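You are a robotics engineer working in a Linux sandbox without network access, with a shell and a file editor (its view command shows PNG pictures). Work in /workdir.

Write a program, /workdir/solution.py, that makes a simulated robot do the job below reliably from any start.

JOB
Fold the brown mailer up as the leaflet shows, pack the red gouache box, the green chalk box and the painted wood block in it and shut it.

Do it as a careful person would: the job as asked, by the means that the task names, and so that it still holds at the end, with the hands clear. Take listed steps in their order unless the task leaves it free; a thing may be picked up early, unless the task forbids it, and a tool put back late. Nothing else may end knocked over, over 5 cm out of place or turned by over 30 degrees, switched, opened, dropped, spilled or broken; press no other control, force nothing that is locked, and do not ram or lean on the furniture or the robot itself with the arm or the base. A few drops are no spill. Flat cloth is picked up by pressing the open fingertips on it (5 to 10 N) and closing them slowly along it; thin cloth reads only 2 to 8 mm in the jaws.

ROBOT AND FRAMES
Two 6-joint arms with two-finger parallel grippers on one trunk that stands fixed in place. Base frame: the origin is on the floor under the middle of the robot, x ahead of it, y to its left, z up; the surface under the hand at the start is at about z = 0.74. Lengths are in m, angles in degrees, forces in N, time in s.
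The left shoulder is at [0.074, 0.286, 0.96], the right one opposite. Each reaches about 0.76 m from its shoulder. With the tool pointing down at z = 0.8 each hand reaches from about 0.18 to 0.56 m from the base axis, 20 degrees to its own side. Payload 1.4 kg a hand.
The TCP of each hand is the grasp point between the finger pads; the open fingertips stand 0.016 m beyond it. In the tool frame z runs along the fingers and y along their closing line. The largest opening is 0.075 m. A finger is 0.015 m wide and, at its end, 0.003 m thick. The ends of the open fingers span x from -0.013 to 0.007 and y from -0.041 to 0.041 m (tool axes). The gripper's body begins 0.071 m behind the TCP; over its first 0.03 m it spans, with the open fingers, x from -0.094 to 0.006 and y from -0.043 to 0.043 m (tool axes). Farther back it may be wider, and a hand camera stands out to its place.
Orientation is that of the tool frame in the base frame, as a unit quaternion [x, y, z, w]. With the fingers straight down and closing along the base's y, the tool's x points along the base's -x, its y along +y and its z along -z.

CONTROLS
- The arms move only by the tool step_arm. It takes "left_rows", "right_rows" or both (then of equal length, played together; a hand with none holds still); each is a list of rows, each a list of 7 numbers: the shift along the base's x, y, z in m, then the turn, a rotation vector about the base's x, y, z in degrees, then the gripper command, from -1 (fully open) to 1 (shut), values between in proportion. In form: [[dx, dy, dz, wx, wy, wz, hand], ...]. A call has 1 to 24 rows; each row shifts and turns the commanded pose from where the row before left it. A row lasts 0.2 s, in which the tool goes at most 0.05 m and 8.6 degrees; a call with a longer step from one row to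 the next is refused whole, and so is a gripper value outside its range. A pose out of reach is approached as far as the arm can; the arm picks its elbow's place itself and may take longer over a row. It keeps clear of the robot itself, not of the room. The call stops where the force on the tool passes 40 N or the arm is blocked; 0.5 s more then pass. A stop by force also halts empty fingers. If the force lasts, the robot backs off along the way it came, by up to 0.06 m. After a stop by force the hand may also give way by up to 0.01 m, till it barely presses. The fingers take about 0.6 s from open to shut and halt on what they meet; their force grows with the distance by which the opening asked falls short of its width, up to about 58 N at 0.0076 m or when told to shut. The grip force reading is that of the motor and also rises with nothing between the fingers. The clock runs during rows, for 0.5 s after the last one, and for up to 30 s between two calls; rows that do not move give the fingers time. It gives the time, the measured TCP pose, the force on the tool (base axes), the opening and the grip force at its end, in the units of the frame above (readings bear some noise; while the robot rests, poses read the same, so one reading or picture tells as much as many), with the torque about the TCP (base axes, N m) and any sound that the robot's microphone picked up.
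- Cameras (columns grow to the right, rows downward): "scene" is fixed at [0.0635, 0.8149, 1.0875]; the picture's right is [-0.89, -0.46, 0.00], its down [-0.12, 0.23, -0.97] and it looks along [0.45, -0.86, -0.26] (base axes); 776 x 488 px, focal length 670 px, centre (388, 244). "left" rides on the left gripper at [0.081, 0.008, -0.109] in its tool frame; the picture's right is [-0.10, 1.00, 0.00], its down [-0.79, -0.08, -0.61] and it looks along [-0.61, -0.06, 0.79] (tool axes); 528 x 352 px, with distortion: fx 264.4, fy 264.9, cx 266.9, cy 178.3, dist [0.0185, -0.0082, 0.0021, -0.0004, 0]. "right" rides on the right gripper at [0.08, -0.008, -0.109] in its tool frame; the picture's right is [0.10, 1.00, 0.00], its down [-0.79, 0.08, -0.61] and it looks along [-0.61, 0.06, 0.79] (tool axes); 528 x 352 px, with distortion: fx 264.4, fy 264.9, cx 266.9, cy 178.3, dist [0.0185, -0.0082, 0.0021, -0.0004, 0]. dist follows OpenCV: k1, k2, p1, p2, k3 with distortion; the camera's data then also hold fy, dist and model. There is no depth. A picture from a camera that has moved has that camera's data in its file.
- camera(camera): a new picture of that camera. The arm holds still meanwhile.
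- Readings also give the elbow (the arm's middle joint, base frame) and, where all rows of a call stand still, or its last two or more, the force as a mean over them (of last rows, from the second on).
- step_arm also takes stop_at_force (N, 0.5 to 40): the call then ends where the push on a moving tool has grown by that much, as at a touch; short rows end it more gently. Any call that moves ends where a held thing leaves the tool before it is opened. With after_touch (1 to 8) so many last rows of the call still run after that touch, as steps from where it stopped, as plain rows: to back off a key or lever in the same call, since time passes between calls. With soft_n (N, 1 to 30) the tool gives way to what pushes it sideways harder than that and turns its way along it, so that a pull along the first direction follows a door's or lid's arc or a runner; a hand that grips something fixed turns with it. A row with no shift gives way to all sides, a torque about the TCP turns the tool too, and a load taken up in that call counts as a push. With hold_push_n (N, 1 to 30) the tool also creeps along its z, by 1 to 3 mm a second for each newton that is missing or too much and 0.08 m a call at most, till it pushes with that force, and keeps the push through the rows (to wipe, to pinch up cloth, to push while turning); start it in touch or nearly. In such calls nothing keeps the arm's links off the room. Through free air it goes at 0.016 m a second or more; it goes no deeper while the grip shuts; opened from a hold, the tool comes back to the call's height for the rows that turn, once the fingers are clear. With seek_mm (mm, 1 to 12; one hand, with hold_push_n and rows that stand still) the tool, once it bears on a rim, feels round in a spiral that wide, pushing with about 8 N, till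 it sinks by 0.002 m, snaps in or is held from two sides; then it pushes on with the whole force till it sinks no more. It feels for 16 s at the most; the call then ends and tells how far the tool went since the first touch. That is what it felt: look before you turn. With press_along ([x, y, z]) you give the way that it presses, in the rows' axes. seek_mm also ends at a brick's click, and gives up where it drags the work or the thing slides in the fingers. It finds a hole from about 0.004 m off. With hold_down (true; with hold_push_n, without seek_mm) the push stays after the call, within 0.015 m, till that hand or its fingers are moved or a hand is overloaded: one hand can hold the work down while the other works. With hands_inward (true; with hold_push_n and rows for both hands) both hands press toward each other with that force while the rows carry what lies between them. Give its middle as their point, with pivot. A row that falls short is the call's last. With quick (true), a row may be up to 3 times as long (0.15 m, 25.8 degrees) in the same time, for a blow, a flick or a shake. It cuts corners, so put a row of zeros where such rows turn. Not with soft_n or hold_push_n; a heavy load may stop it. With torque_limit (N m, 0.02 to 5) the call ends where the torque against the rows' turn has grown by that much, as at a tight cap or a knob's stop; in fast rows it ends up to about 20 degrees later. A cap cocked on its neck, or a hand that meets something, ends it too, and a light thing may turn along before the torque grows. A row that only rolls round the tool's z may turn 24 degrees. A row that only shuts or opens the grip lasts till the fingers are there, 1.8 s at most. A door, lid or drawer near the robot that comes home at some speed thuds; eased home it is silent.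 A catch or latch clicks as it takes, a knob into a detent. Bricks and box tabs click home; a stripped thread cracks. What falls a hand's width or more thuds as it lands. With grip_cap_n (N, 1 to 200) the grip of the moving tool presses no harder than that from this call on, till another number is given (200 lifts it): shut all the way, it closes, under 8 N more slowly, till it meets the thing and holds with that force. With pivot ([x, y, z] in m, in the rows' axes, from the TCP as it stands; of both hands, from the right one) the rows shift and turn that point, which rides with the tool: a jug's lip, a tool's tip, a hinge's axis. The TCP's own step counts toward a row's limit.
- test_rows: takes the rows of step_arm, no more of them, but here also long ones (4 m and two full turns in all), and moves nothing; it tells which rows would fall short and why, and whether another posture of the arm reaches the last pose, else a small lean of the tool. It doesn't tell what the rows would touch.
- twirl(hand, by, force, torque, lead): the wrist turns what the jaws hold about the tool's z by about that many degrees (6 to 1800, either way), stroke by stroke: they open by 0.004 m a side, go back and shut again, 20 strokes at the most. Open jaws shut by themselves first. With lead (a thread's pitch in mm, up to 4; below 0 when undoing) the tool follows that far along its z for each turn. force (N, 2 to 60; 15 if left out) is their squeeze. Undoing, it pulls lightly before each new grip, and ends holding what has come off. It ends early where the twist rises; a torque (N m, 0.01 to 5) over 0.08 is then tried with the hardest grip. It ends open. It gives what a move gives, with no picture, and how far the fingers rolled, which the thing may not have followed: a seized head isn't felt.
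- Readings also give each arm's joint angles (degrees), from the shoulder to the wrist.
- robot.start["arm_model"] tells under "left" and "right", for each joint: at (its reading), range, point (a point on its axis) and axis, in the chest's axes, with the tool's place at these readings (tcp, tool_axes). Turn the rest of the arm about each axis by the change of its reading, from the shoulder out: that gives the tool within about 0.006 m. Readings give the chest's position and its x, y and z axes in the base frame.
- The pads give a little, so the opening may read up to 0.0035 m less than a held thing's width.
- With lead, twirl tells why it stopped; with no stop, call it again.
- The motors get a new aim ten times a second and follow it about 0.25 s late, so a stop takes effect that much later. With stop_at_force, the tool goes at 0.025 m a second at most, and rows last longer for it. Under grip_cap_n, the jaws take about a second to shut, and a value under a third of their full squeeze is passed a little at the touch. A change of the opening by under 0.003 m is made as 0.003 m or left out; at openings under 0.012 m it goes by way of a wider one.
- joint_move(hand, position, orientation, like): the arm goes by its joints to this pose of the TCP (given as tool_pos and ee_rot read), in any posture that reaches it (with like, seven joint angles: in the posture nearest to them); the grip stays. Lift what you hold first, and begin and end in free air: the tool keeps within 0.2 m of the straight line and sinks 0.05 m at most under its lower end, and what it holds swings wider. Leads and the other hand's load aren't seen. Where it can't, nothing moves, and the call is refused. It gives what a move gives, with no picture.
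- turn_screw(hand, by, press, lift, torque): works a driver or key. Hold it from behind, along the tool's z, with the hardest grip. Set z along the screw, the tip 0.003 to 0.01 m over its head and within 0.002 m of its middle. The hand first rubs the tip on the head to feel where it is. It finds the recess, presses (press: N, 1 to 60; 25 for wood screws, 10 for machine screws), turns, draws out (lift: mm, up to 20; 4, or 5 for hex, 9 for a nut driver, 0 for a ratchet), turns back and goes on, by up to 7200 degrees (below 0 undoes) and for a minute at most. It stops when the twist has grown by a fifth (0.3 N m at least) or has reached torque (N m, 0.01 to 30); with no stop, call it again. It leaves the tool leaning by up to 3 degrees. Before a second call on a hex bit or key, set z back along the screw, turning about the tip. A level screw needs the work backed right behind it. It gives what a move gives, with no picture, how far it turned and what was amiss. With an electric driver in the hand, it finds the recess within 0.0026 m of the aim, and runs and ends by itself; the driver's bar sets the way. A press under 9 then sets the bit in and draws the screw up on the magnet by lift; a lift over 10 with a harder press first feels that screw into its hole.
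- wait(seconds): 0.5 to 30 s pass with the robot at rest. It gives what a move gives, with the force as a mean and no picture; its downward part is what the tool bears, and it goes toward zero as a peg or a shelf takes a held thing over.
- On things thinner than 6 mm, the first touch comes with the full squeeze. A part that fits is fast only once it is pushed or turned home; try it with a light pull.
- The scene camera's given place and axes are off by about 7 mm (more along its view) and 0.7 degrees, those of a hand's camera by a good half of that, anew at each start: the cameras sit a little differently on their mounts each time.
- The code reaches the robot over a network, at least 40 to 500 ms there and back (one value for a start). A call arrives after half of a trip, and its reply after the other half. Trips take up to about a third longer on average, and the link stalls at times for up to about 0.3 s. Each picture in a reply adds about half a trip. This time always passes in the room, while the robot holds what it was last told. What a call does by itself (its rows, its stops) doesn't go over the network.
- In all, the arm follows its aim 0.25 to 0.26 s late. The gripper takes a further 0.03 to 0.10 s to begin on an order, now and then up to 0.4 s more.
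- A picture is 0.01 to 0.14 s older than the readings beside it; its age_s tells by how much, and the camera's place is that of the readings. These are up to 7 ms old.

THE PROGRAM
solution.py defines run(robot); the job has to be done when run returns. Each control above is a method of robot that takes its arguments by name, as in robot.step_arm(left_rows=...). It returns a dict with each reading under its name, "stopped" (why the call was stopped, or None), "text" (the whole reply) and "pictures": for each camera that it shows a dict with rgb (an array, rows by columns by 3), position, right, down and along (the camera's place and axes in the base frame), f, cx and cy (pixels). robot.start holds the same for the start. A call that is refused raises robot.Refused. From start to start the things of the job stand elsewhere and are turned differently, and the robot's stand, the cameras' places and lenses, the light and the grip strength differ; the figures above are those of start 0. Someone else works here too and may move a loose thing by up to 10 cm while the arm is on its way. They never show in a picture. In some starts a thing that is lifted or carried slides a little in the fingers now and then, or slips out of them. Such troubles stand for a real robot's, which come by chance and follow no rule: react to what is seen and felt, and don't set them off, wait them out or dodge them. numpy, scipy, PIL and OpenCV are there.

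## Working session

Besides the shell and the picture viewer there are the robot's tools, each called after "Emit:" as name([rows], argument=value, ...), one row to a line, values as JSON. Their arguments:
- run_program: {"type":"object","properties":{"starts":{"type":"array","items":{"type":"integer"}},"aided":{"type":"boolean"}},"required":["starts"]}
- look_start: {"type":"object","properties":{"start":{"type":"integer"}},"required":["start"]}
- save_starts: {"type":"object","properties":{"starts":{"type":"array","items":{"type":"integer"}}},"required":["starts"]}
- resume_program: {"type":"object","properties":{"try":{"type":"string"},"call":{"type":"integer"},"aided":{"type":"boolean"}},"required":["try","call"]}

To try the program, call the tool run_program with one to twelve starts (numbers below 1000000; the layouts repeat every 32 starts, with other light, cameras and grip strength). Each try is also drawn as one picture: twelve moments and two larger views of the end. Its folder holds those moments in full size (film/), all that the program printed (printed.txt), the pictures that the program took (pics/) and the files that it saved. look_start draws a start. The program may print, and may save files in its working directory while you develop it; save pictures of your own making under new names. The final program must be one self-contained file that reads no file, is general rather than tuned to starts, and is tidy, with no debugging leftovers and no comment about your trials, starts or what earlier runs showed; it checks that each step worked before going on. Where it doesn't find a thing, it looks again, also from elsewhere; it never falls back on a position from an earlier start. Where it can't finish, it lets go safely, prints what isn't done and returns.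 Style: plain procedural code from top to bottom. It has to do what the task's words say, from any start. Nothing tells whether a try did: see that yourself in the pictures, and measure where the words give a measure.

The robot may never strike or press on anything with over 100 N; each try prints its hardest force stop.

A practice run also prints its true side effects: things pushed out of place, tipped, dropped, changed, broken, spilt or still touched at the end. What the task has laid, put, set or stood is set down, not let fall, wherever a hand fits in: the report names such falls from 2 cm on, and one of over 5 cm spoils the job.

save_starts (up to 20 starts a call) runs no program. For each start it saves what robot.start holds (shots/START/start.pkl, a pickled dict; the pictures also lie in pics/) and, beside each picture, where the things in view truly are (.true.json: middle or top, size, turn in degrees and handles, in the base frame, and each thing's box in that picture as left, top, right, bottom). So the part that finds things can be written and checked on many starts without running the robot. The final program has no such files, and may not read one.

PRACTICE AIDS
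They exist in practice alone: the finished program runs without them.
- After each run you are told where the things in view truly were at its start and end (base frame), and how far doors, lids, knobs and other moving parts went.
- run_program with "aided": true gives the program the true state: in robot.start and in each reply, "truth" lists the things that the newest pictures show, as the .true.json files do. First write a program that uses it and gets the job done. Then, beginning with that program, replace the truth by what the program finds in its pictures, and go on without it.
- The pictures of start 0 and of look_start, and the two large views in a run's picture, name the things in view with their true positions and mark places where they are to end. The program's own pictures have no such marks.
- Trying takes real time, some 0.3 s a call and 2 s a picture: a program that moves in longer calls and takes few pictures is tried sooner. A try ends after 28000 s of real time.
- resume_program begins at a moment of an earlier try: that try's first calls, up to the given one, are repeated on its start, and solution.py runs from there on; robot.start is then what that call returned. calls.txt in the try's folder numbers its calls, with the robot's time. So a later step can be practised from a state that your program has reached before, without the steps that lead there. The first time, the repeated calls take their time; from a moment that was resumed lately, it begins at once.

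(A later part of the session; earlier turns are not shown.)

```bash
cd /workdir; ls; wc -l motion.py vision.py steps.py sim.py guard.py clr.py devrun.py dry.py dev.py
```

```text
__pycache__
acts.py
avg.py
cal1.py
cal10.py
cal2.py
cal3.py
cal4.py
cal5.py
cal6.py
cal7.py
cal8.py
cal9.py
cal_obs.pkl
clr.py
col.py
dev.py
devrun.py
dry.py
env.py
fing.py
fing2.py
fit0.py
g1.py
g2.py
geo.py
guard.py
it1.py
it2.py
k1.py
k2.py
kin0.py
lag.py
last
loc.py
motion.py
pics
plot.py
rect.py
runs
sheet.py
shots
sim.py
solution.py
start0
states
steps.py
t1.py
t10.py
t11.py
t1b.py
t2.py
t3.py
t4.py
t5.py
t6.py
t7.py
t8.py
t9.py
v
vision.py
  224 motion.py
  341 vision.py
  488 steps.py
  230 sim.py
   17 guard.py
   33 clr.py
  122 devrun.py
    9 dry.py
  144 dev.py
 1608 total
```

```bash
cd /workdir; cat motion.py
```

```text
import re
import numpy as np
from scipy.spatial.transform import Rotation

HANDS = {1: 'left', -1: 'right'}       # a hand is named by the sign of y on its side
TABLE = 740.0
FINGER_TIP = 16.0
OPEN = 75.0
LIMITS = np.array([[-148, 173], [-88, 118], [2, 175], [-88, 88], [2, 178], [-118, 118.0]])
STIFFNESS = np.array([80, 80, 80, 10, 10, 10.0])
FRICTION_LAG = np.array([0.3, 1.45, 1.0, 1.7, 1.5, 1.8])
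FLANGE = np.array([[0, 0, 1.0], [0, 1, 0], [-1, 0, 0]])
PALM = np.array([6, 0, -87.0])
DOWN = np.diag([-1.0, 1, -1])
state = {}


def note(tag, hand=None): pass


class Trouble(Exception):
    pass


def sin(angle):
    return np.sin(np.radians(angle))


def cos(angle):
    return np.cos(np.radians(angle))


def rot_x(angle):
    c, s = cos(angle), sin(angle)
    return np.array([[1, 0, 0], [0, c, -s], [0, s, c]])


def rot_y(angle):
    c, s = cos(angle), sin(angle)
    return np.array([[c, 0, s], [0, 1, 0], [-s, 0, c]])


def rot_z(angle):
    c, s = cos(angle), sin(angle)
    return np.array([[c, -s, 0], [s, c, 0], [0, 0, 1]])


def turn_vector(rot):
    return Rotation.from_matrix(rot).as_rotvec(degrees=True)


def turn_matrix(vector):
    return Rotation.from_rotvec(vector, degrees=True).as_matrix()


def wrap(angle, period=360):
    return (angle + period / 2) % period - period / 2


def forward(hand, q):
    rot = rot_z(-hand * q[0])
    pos = np.array([60, 300 * hand, 960.0]) + rot @ [20, 0, 0]
    rot = rot @ rot_y(q[1])
    pos = pos + rot @ [0, 0, 264]
    rot = rot @ rot_y(q[2] - 90)
    pos = pos + rot @ [245, 0, 60]
    rot = rot @ rot_y(q[3])
    pos = pos + rot @ [74, 0, 0]
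    rot = rot @ rot_z(hand * (q[4] - 90)) @ rot_x(-hand * q[5])
    return pos + rot @ [166.3, 0, -44], rot @ FLANGE


def room_in_joints(q):
    return min((q - LIMITS[:, 0]).min(), (LIMITS[:, 1] - q).min())


def inverse(hand, pos, rot):
    wrist = pos - 166.3 * rot[:, 2] - 44 * rot[:, 0] - [60, 300 * hand, 960]
    azimuth = np.degrees(np.arctan2(wrist[1], wrist[0]))
    m = rot_z(-azimuth) @ rot @ FLANGE.T
    pitch, yaw, roll = np.degrees([np.arctan2(-m[2, 0], m[0, 0]), np.arcsin(m[1, 0]), np.arctan2(-m[1, 2], m[1, 1])])
    out, up = np.hypot(wrist[0], wrist[1]) - 20 - 74 * cos(pitch), wrist[2] + 74 * sin(pitch)
    span, forearm = np.hypot(out, up), np.hypot(245, 60)
    rise = np.arctan2(up, out) + np.arccos(min(1, (264 ** 2 + span ** 2 - forearm ** 2) / (528 * span)))
    dip = np.degrees(np.arctan2(60, 245) - np.arctan2(up - 264 * np.sin(rise), out - 264 * np.cos(rise)))
    rise = np.degrees(rise)
    q = np.array([-hand * azimuth, 90 - rise, dip + rise, pitch - dip, 90 + hand * yaw, -hand * roll])
    return q, min(room_in_joints(q), 264 + forearm - span)


def tip_of(hand, q):
    pos, rot = forward(hand, q)
    return pos + FINGER_TIP * rot[:, 2], rot


def reading(hand, name):
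    return np.array(state['reply'][HANDS[hand] + '_' + name])


def read_pose(hand):
    return 1000 * reading(hand, 'tool_pos'), Rotation.from_quat(reading(hand, 'ee_rot')).as_matrix()


def read_joints(hand):
    return inverse(hand, *read_pose(hand))[0]


def true_tip(hand, q):
    at, rot = tip_of(hand, q + state[hand]['offsets'])
    return at + state[hand]['shift'], rot


def read_tip(hand):
    return true_tip(hand, read_joints(hand))


def read_gap(hand):
    return 1000 * float(reading(hand, 'finger_gap'))


def start_from_readings(hand):
    arm = state[hand]
    at, rot = read_tip(hand)
    gap = arm['aim']['gap'] if 'aim' in arm else read_gap(hand)
    arm.update(command=(*read_pose(hand), gap), joints=read_joints(hand), heading=np.zeros(6))
    arm['aim'] = dict(at=at, rot=rot, gap=gap, push=np.zeros(3), contact=np.zeros(3))


def path(hand, keys):
    points = [state[hand]['aim']]
    for key in keys:
        first = points[-1]
        last = {name: np.asarray(key.get(name, first[name]), float) for name in first}
        turn = turn_vector(last['rot'] @ first['rot'].T)
        rows = int(np.ceil(max(np.linalg.norm(last['at'] - first['at']) / key.get('step', 35), np.linalg.norm(turn) / 7,
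                               abs(last['gap'] - first['gap']) / 25, key.get('rows', 1))))
        for t in np.arange(1, rows + 1) / rows:
            point = {name: first[name] + t * (last[name] - first[name]) for name in ('at', 'gap', 'push', 'contact')}
            points.append(dict(point, rot=turn_matrix(t * turn) @ first['rot']))
    return points[1:]


def joints_for(hand, at, rot):
    """Joint angles that put the fingertips at a place. Where a joint's range ends, the tool is tilted a little."""
    sideways = np.cross(at - [60, 300 * hand, 0], [0, 0, 1])
    for tilt in sorted(range(-15, 16), key=abs):
        tilted = turn_matrix(tilt * sideways / np.linalg.norm(sideways)) @ rot
        q, margin = inverse(hand, at - FINGER_TIP * tilted[:, 2], tilted)
        margin = min(margin, room_in_joints(q - state[hand]['offsets']) - 2)
        if margin > 0:
            state['margin'] = min(state.get('margin', 99), margin - abs(tilt))
            return q
    raise Trouble('a place is out of reach of the %s arm %s %s %s' % (HANDS[hand], at.round(), q.round(), margin))


def command_for(hand, point):
    arm = state[hand]
    q = joints_for(hand, point['at'] - arm['shift'], point['rot'])
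    contacts = np.array([at + rot @ point['contact'] for at, rot in (tip_of(hand, q + 0.01 * axis) for axis in np.eye(7, 6))])
    levers = (contacts[:6] - contacts[6]) / np.radians(0.01) / 1000
    q = q - arm['offsets']
    arm['heading'] = np.clip(arm['heading'] + (q - arm['joints']) / 0.25, -1, 1)
    arm['joints'], arm['aim'] = q, point
    lead = FRICTION_LAG * arm['heading'] + np.degrees(levers @ point['push'] / STIFFNESS)
    return forward(hand, np.clip(q + lead, *(LIMITS + [0.3, -0.3]).T))


def rows_through(poses):
    """Rows that take each hand through its commanded poses, and for each row the number of the pose that it heads for."""
    rows, targets = {hand: [] for hand in poses}, []
    for i in range(1, max(map(len, poses.values()))):
        steps = {}
        for hand, p in poses.items():
            a, b = p[min(i - 1, len(p) - 1)], p[min(i, len(p) - 1)]
            steps[hand] = (b[0] - a[0]) / 1000, turn_vector(b[1] @ a[1].T), np.clip(1 - 2 * b[2] / OPEN, -1, 1)
        parts = int(max(max(np.linalg.norm(shift) / 0.049, np.linalg.norm(turn) / 8.5) for shift, turn, _ in steps.values())) + 1
        targets += [i] * parts
        for hand, (shift, turn, grip) in steps.items():
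            rows[hand] += [np.r_[shift / parts, turn / parts, grip].tolist()] * parts
    return rows, targets


def play(poses, options):
    """Gives the number of the pose at which the robot stopped, or None."""
    rows, targets = rows_through(poses)
    for first in range(0, len(targets), 24):
        reply = state['robot'].step_arm(**{HANDS[hand] + '_rows': rows[hand][first:first + 24] for hand in rows}, **options)
        state['reply'] = reply
        if reply['stopped'] or 'out of reach' in reply['text']:
            row = re.search(r'row (\d+)', reply['text'])
            return targets[first + (int(row[1]) - 1 if row else 0)]


def between(first, last, count):
    turn = turn_vector(last[1] @ first[1].T)
    return [(first[0] + t * (last[0] - first[0]), turn_matrix(t * turn) @ first[1], last[2]) for t in np.linspace(0, 1, count + 1)]


def move_both(keys, **options):
    """After a stop the robot takes its measured poses as commanded ones, so both hands go on from there."""
    poses = {hand: [state[hand]['command']] + [(*command_for(hand, point), point['gap']) for point in path(hand, keys[hand])] for hand in keys}
    for hand in keys:
        state[hand]['command'] = poses[hand][-1]
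    for attempt in range(4):
        stop = play(poses, options)
        if stop is None:
            return
        reason = state['reply']['text'].split('\n')[-1]
        note('STOP ' + reason[:70])
        if not state['reply']['stopped'] or (attempt and 'left the tool' not in reason):
            break
        rest = {hand: poses.get(hand, [])[stop:] or [state[hand]['command']] for hand in HANDS}
        poses = {hand: between(read_pose(hand), rest[hand][0], 4) + rest[hand][1:] for hand in HANDS}
    for hand in HANDS:
        start_from_readings(hand)
    raise Trouble('a move was cut short: ' + reason)


def move(hand, *keys, **options):
    move_both({hand: keys}, **options)


def pause(seconds):
    state['reply'] = state['robot'].wait(seconds=seconds)
```

```bash
cd /workdir; cat vision.py
```

```text
import cv2
from scipy.ndimage import map_coordinates
from scipy.optimize import least_squares
from motion import *

CARD = 3.0
BACKLASH = np.array([0.15, 0.07, 0, 0.1, 0.1, 0.15])
FINGER = np.array([(6.5, 6.5, -9), (6.5, 3.0, 16), (6.5, 0.5, 16), (-5, 0.5, 16), (-19, 1.1, 4)])
# length, width, height, and the share of the top that shows the item's main colour
ITEMS = {'red gouache box': (78, 46, 17, 0.72), 'green chalk box': (72, 42, 16, 0.5), 'painted wood block': (66, 50, 16, 0.9)}
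MAP_CORNER, MAP_CELL, MAP_SIZE = np.array([0.0, -700]), 3.0, (300, 500)


def mirrored(half):
    return half + [(-u, v) for u, v in half[::-1]]


def mailer_panels():
    """name: parent, a point of the crease, its axis, outline. In the flat blank u runs along the front wall and v towards the lid."""
    panels = {'base': (None, (0, 0), (1, 0), mirrored([(90.7, -56.5), (90.7, 56.5)])),
              'front': ('base', (0, -56.5), (-1, 0), mirrored([(88.5, -125.2), (88.5, -56.5)])),
              'back': ('base', (0, 56.5), (1, 0), mirrored([(88.5, 56.5), (88.5, 125.7)])),
              'lid': ('back', (0, 125.7), (1, 0), mirrored([(81, 125.7), (81, 235.3)])),
              'tuck': ('lid', (0, 235.3), (1, 0), mirrored([(77, 235.3), (77, 277), (74.5, 288), (66, 296), (55, 299)]))}
    ear = [(87.4, 60), (141, 61), (141, 107), (118, 121), (87.4, 123)]
    for side in (1, -1):
        for name, parent, crease, outline in [
                ('front ear', 'front', 87.4, [(u, -v) for u, v in ear]), ('back ear', 'back', 87.4, ear),
                ('outer', 'base', 90.7, [(90.7, -57.7), (159.8, -57.7), (159.8, 57.7), (90.7, 57.7)]),
                ('top', ('outer', side), 159.8, [(159.8, -57.7), (166.7, -53.5), (166.7, 53.5), (159.8, 57.7)]),
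                ('inner', ('top', side), 166.7, [(166.7, -53.5), (235, -50.6), (235, -40), (237.5, -38), (237.5, -20), (235, -18),
                                                 (235, 18), (237.5, 20), (237.5, 38), (235, 40), (235, 50.6), (166.7, 53.5)]),
                ('wing', 'lid', 79.7, [(79.7, 128), (99.5, 132.7), (109, 138.3), (118.3, 146.2), (130.4, 159.3), (142, 175.5), (142, 208), (79.7, 230)])]:
            panels[name, side] = (parent, (side * crease, 0), (0, -side), [(side * u, v) for u, v in outline])
    return panels


def along_edges(corners, spacing, shortest=0):
    points, directions = [], []
    for a, b in zip(corners, corners[1:]):
        length = np.linalg.norm(b - a)
        if length > shortest:
            count = max(1, int(length / spacing))
            points += [a + (b - a) * (i + 0.5) / count for i in range(count)]
            directions += [(b - a) / length] * count
    return np.array(points), np.array(directions)


def panel_edges():
    """For points along all panel edges: the panel's number, the point, the edge's direction and the way out of the panel."""
    parts = []
    for i, corners in enumerate(CORNERS):
        points, directions = along_edges(np.vstack([corners, corners[:1]]), 5, shortest=10)
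        outward = np.cross(directions, [0, 0, 1])
        outward *= np.sign(((points - corners.mean(0)) * outward).sum())
        parts.append((np.full(len(points), i), points, directions, outward))
    return [np.concatenate(part) for part in zip(*parts)]


PANELS = mailer_panels()
CORNERS = [np.c_[outline, np.zeros(len(outline))] for *_, outline in PANELS.values()]
EDGES = panel_edges()


def panel_frames(pose, folds):
    """Rotations and shifts that take each panel from the flat blank to its place in the room."""
    frames = {None: (rot_z(pose[2]), np.array([pose[0], pose[1], TABLE + CARD / 2]))}
    for name, (parent, point, axis, _) in PANELS.items():
        rot, shift = frames[parent]
        folded = rot @ turn_matrix(np.multiply([*axis, 0], folds[name])) if folds.get(name) else rot
        frames[name] = folded, shift + (rot - folded) @ [*point, 0]
    return [np.array(part[1:]) for part in zip(*frames.values())]


def placed(frames, panel, points):
    return np.einsum('nij,nj->ni', frames[0][panel], points) + frames[1][panel]


def given_camera(shot):
    return 1000 * np.array(shot['position']), turn_matrix(turn_vector(np.array([shot['right'], shot['down'], shot['along']]).T))


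def start_arm(hand):
    pos, rot = read_pose(hand)
    eye, axes = given_camera(state['reply']['pictures'][HANDS[hand]])
    mount = rot.T @ (eye - pos), rot.T @ axes
    state[hand] = dict(offsets=np.zeros(6), shift=np.zeros(3), mount=mount, given_mount=mount)
    start_from_readings(hand)


def picture_from(hand, shot):
    arm = state[hand]
    eye, axes = given_camera(shot)
    rot = axes @ arm['given_mount'][1].T
    joints = inverse(hand, eye - rot @ arm['given_mount'][0], rot)[0] - BACKLASH * arm['heading']
    rgb = cv2.GaussianBlur(shot['rgb'].astype(np.float32), (0, 0), 0.7)
    warmth = (rgb[..., 0] - rgb[..., 1]) / (rgb.sum(2) + 20)
    blueness = (rgb[..., 2] - rgb[..., 1]) / (rgb.sum(2) + 20)
    if 'table_colour' not in arm:
        lit = rgb.mean(2) > 70
        green = lit & (warmth + blueness < np.percentile((warmth + blueness)[lit], 8) + 0.04)
        arm['table_colour'] = np.median(warmth[green]), np.median(blueness[green])
    return dict(hand=hand, joints=joints, gap=read_gap(hand), rgb=rgb,
                warmth=(warmth - arm['table_colour'][0]) / 0.105, blueness=(blueness - arm['table_colour'][1]) / 0.105,
                lens=(shot['f'], shot.get('fy', shot['f']), shot['cx'], shot['cy'], *shot.get('dist', [0] * 5)))


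def take_picture(hand):
    return picture_from(hand, state['robot'].camera(camera=HANDS[hand])['pictures'][HANDS[hand]])


def mounted(mount, change):
    return mount[0] + change[3:6], turn_matrix(change[:3]) @ mount[1]


def camera_of(picture, arm=None):
    arm = arm or state[picture['hand']]
    pos, rot = forward(picture['hand'], picture['joints'] + arm['offsets'])
    return pos + arm['shift'] + rot @ arm['mount'][0], rot @ arm['mount'][1], picture['lens']


def project(camera, points):
    pos, axes, (fx, fy, cx, cy, k1, k2, p1, p2, _) = camera
    local = (points - pos) @ axes
    depth = np.maximum(local[..., 2], 1)
    x, y = local[..., 0] / depth, local[..., 1] / depth
    r = np.minimum(x * x + y * y, 2.5)
    bend = 1 + k1 * r + k2 * r * r
    x, y = x * bend + 2 * p1 * x * y + p2 * (r + 2 * x * x), y * bend + p1 * (r + 2 * y * y) + 2 * p2 * x * y
    return np.stack([fx * x + cx, fy * y + cy], -1)


def sample(image, pixels):
    return map_coordinates(image, [pixels[..., 1], pixels[..., 0]], order=1, cval=np.nan)


def across(camera, points, directions, outward):
    """Pixels of points on edges, and there the picture's unit normals to the edges."""
    pixels = project(camera, points)
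    normals = (project(camera, points + directions) - pixels)[:, ::-1] * [1, -1]
    normals /= np.linalg.norm(normals, axis=1, keepdims=True) + 1e-9
    return pixels, normals * np.sign(((project(camera, points + outward) - pixels) * normals).sum(1, keepdims=True))


def profiles(image, pixels, normals, reach):
    return sample(image, pixels[:, None] + np.arange(-reach - 3, reach + 3.1, 0.5)[:, None] * normals[:, None])


def steepest(values, allowed, reach):
    """Place and height of the steepest allowed rise in each profile."""
    rise = np.nan_to_num(values[:, 8:-4] - values[:, 4:-8])
    best = (rise * allowed).argmax(1).clip(1, rise.shape[1] - 2)
    rows = np.arange(len(best))
    a, b, c = rise[rows, best - 1], rise[rows, best], rise[rows, best + 1]
    return (best + np.clip((c - a) / (2 * (2 * b - a - c) + 1e-9), -1, 1)) / 2 - reach, b * allowed[rows, best]


def misses(camera, points, pixels, normals):
    return ((project(camera, points) - pixels) * normals).sum(1)


def find_finger_edges(picture, mount, reach):
    parts = []
    for side in (1, -1):
        points, directions = along_edges((FINGER + [0, picture['gap'] / 2, 0]) * [1, side, 1], 2.5)
        parts.append((points, directions, (points - [0, side * (picture['gap'] / 2 + 3), -15]) / 20))
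    points, directions, outward = [np.vstack(part) for part in zip(*parts)]
    pixels, normals = across((*mount, picture['lens']), points, directions, outward)
    values = profiles(picture['rgb'].mean(2), pixels, normals, reach)
    shift, height = steepest(values, (values[:, :-12] < 85) & (values[:, 12:] > 1.6 * values[:, :-12]), reach)
    return points[height > 15], (pixels + shift[:, None] * normals)[height > 15], normals[height > 15]


def silhouette(camera, frames, shape):
    mask = np.zeros(shape, np.uint8)
    for corners, rot, shift in zip(CORNERS, *frames):
        slab = np.vstack([corners + [0, 0, CARD / 2], corners - [0, 0, CARD / 2]]) @ rot.T + shift
        cv2.fillConvexPoly(mask, cv2.convexHull(np.int32(8 * project(camera, slab).clip(-3000, 3000))), 1, shift=3)
    return mask


def find_outline(picture, camera, frames, reach):
    """Where the mailer's outline really stands out against the table: panel, point on it, pixel, normal."""
    panel, points, directions, outward = EDGES
    turned = (frames[0], 0 * frames[1])
    directions, outward = placed(turned, panel, directions), placed(turned, panel, outward)
    middle = placed(frames, panel, points)
    pixels, normals = across(camera, middle, directions, outward)
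    face = np.sign(((project(camera, middle + frames[0][panel, :, 2]) - pixels) * normals).sum(1))
    points = points + np.outer(face, [0, 0, CARD / 2])
    pixels = project(camera, placed(frames, panel, points))
    covered = silhouette(camera, frames, picture['warmth'].shape).astype(np.float32)
    clear = sample(covered, pixels + 2.5 * normals) + sample(covered, pixels + 5 * normals) < 0.1
    values = -profiles(picture['warmth'], pixels[clear], normals[clear], reach)
    shift, height = steepest(values, (values[:, :-12] < -0.65) & (values[:, 12:] > -0.35), reach)
    found = np.flatnonzero(clear)[height > 0.3]
    return panel[found], points[found], pixels[found] + shift[height > 0.3, None] * normals[found], normals[found]


def map_points(up=0):
    cells = np.moveaxis(np.indices(MAP_SIZE), 0, -1) * MAP_CELL + MAP_CORNER
    return np.dstack([cells, np.full(MAP_SIZE, TABLE + up)])


def map_mask(polygons):
    mask = np.zeros(MAP_SIZE, np.uint8)
    for corners in polygons:
        cv2.fillPoly(mask, [np.int32(8 * (corners[:, :2] - MAP_CORNER)[:, ::-1] / MAP_CELL)], 1, shift=3)
    return mask


def footprint(pose, folds={}):
    return map_mask([corners @ rot.T + shift for corners, rot, shift in zip(CORNERS, *panel_frames(pose, folds))])


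def search_blank(picture):
    """Best match of the flat blank in one picture: score (1 is perfect) and pose."""
    pixels = project(camera_of(picture), map_points())
    warmth, light = sample(picture['warmth'], pixels), sample(picture['rgb'].mean(2), pixels)
    seen = np.float32(1.0 * ((abs(warmth - 1) < 0.45) & (light > 55)) - ((warmth < 0.3) & (light > 55)))
    half, middle, best = 110, np.array(MAP_SIZE) // 2, (-1, None)
    seen = np.pad(seen, half)
    for yaw in range(-180, 180, 4):
        inside = footprint([*(MAP_CORNER + middle * MAP_CELL), yaw])[middle[0] - half:middle[0] + half + 1, middle[1] - half:middle[1] + half + 1]
        inner, rim = inside - cv2.erode(inside, np.ones((17, 17))), cv2.dilate(inside, np.ones((17, 17))) - inside
        template = np.float32(inner / inner.sum() + inside / inside.sum() - 2.0 * rim / rim.sum()) / 4
        _, score, _, (j, i) = cv2.minMaxLoc(cv2.matchTemplate(seen, template, cv2.TM_CCORR))
        if score > best[0]:
            best = score, np.array([*(MAP_CORNER + MAP_CELL * np.array([i, j])), yaw])
    return best


def calibrate(views, pose):
    """Fits both arms' joint offsets and places, their cameras' mounts and the blank's pose. views: a picture and a first guess of the pose in it."""
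    def arms_of(x):
        return {hand: dict(offsets=own[:6], shift=own[12:], mount=mounted(state[hand]['given_mount'], own[6:12]))
                for hand, own in zip(HANDS, np.split(x[3:], 2))}

    def residuals(x):
        frames, arms, parts = panel_frames(x[:3], {}), arms_of(x), [x[3:] / np.tile(np.repeat([3, 3.5, 0.3, 3.5, 8], 3), 2)]
        for picture, (panel, points, *found), fingers in zip(pictures, outlines, finger_edges):
            arm = arms[picture['hand']]
            parts.append(0.3 * misses(camera_of(picture, arm), placed(frames, panel, points), *found))
            parts.append(0.5 * misses((*arm['mount'], picture['lens']), *fingers))
        for picture in pictures[-2:]:
            arm = arms[picture['hand']]
            parts.append((forward(picture['hand'], picture['joints'] + arm['offsets'])[0] + arm['shift'] - forward(picture['hand'], picture['joints'])[0]) / 8)
        return np.concatenate(parts)

    x = np.r_[pose, np.zeros(30)]
    for reach, count in [(14, 2), (9, 2), (16, None), (9, None), (5, None), (3, None)]:
        pictures, arms = [picture for picture, _ in views[:count]], arms_of(x)
        outlines = [find_outline(picture, camera_of(picture, arms[picture['hand']]), panel_frames(guess if reach == 14 else x[:3], {}), reach)
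                    for picture, guess in views[:count]]
        finger_edges = [find_finger_edges(picture, arms[picture['hand']]['mount'], reach) for picture in pictures]
        x = least_squares(residuals, x, loss='soft_l1', f_scale=max(reach / 8, 0.6), ftol=1e-4, x_scale='jac').x
    for hand, arm in arms_of(x).items():
        state[hand].update(arm)
    frames = panel_frames(x[:3], {})
    return x, [misses(camera_of(picture), placed(frames, panel, points), *found) for picture, (panel, points, *found) in zip(pictures, outlines)]


def fit_mailer(pictures, pose, folds, loose={}, reaches=(16, 9, 5, 3), doubt=(15, 15, 5)):
    """Refines the pose and the loose creases (name: doubt in degrees). Also gives the number of outline points that agree."""
    first = np.r_[pose, [folds.get(name, 0) for name in loose]]
    cameras = [camera_of(picture) for picture in pictures]
    frames_of = lambda x: panel_frames(x[:3], {**folds, **dict(zip(loose, x[3:]))})

    def residuals(x):
        frames = frames_of(x)
        errors = [0.3 * misses(camera, placed(frames, panel, points), *found) for camera, (panel, points, *found) in zip(cameras, outlines)]
        return np.concatenate([(x - first) / np.r_[doubt, list(loose.values())], *errors])

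    x = first
    for reach in reaches:
        outlines = [find_outline(picture, camera, frames_of(x), reach) for picture, camera in zip(pictures, cameras)]
        fit = least_squares(residuals, x, loss='soft_l1', f_scale=max(reach / 16, 0.4), ftol=1e-4)
        x = fit.x
    return x[:3], {**folds, **dict(zip(loose, x[3:]))}, int((abs(fit.fun[len(x):]) < 0.75).sum())


def bare_table(picture):
    return (abs(picture['warmth']) < 0.4) & (abs(picture['blueness']) < 0.3) & (picture['rgb'].mean(2) > 45)


def table_seen(pictures):
    """Map of the places at which some picture shows the bare table."""
    seen = np.zeros(MAP_SIZE, bool)
    for picture in pictures:
        seen |= sample(np.float32(bare_table(picture)), project(camera_of(picture), map_points())) > 0.9
    return seen


def looks_like(item, picture):
    warmth, blueness, light = picture['warmth'], picture['blueness'], picture['rgb'].mean(2)
    if item == 'red gouache box':
        return (warmth > 2) & (blueness > -0.5) & (light > 25)
    if item == 'green chalk box':
        return (warmth < -0.6) & (blueness < 0.6) & (blueness > -0.8) & (light > 20)
    return (blueness > 0.3) & (blueness < 1.4) & (warmth < 0.9) & (light > 0.8 * np.median(light[bare_table(picture)]))


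def search_item(item, picture, near, radius, floor=0):
    """Best match of an item's top around a place, if it lies this high above the table: score (1 is usual) and pose."""
    length, width, height, coloured = ITEMS[item]
    grid = lambda half: np.moveaxis(np.indices((2 * half + 1,) * 2) - half, 0, -1) * MAP_CELL
    cells = grid(int(radius / MAP_CELL) + 25) + near[:2]
    pixels = project(camera_of(picture), np.insert(cells, 2, TABLE + floor + height, axis=2))
    alike = np.nan_to_num(sample(np.float32(looks_like(item, picture)), pixels))
    foreign = alike + np.nan_to_num(sample(np.float32(~bare_table(picture)), pixels), nan=1) * (0 if floor else 0.5)
    best = -1, None
    for yaw in range(0, 180, 6):
        outside = (abs(grid(25) @ rot_z(yaw)[:2, :2]) - [length / 2, width / 2]).max(2)
        inside, rim = np.float32((outside < 0) * (1 + (outside > -9))), np.float32((outside > 3) & (outside < 27))
        scores = cv2.matchTemplate(alike, inside / inside.sum(), cv2.TM_CCORR) - cv2.matchTemplate(foreign, rim / rim.sum(), cv2.TM_CCORR)
        _, score, _, (j, i) = cv2.minMaxLoc(scores / coloured)
        if score > best[0]:
            best = score, np.r_[cells[i + 25, j + 25], yaw]
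    return best


def fit_item(item, picture, pose, floor=0):
    """Refines an item's pose on its outline. Also gives the share of the outline that agrees."""
    length, width, height, _ = ITEMS[item]
    corners = np.array([(1, 1, 0), (-1, 1, 0), (-1, -1, 0), (1, -1, 0), (1, 1, 0)]) * [length / 2, width / 2, 0]
    points, directions = along_edges(corners, 4)
    outward = np.cross(directions, [0, 0, 1])
    camera, colour = camera_of(picture), np.log(picture['rgb'] + 30)
    lying = lambda pose, points: points @ rot_z(pose[2]).T + [*pose[:2], TABLE + floor]
    points[:, 2] = height * (((camera[0] - lying(pose, points)) * (outward @ rot_z(pose[2]).T)).sum(1) < 0)
    for reach in (9, 5, 3):
        pixels, normals = across(camera, lying(pose, points), directions @ rot_z(pose[2]).T, outward @ rot_z(pose[2]).T)
        values = np.stack([profiles(colour[..., i], pixels, normals, reach) for i in range(3)], -1)
        values = values - values[:, -1:]
        values = -np.minimum(np.linalg.norm(values - 0.7 * values.mean(2, keepdims=True), axis=2), 0.4)
        shift, rise = steepest(values, values[:, 12:] > -0.08, reach)
        found = rise > 0.04
        target = (pixels + shift[:, None] * normals)[found], normals[found]
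        fit = least_squares(lambda x: np.r_[(x - pose) / 15, misses(camera, lying(x, points[found]), *target)], pose, loss='cauchy', f_scale=reach / 4)
        pose = fit.x
    return pose, (abs(fit.fun[3:]) < 2).sum() / len(points)
```

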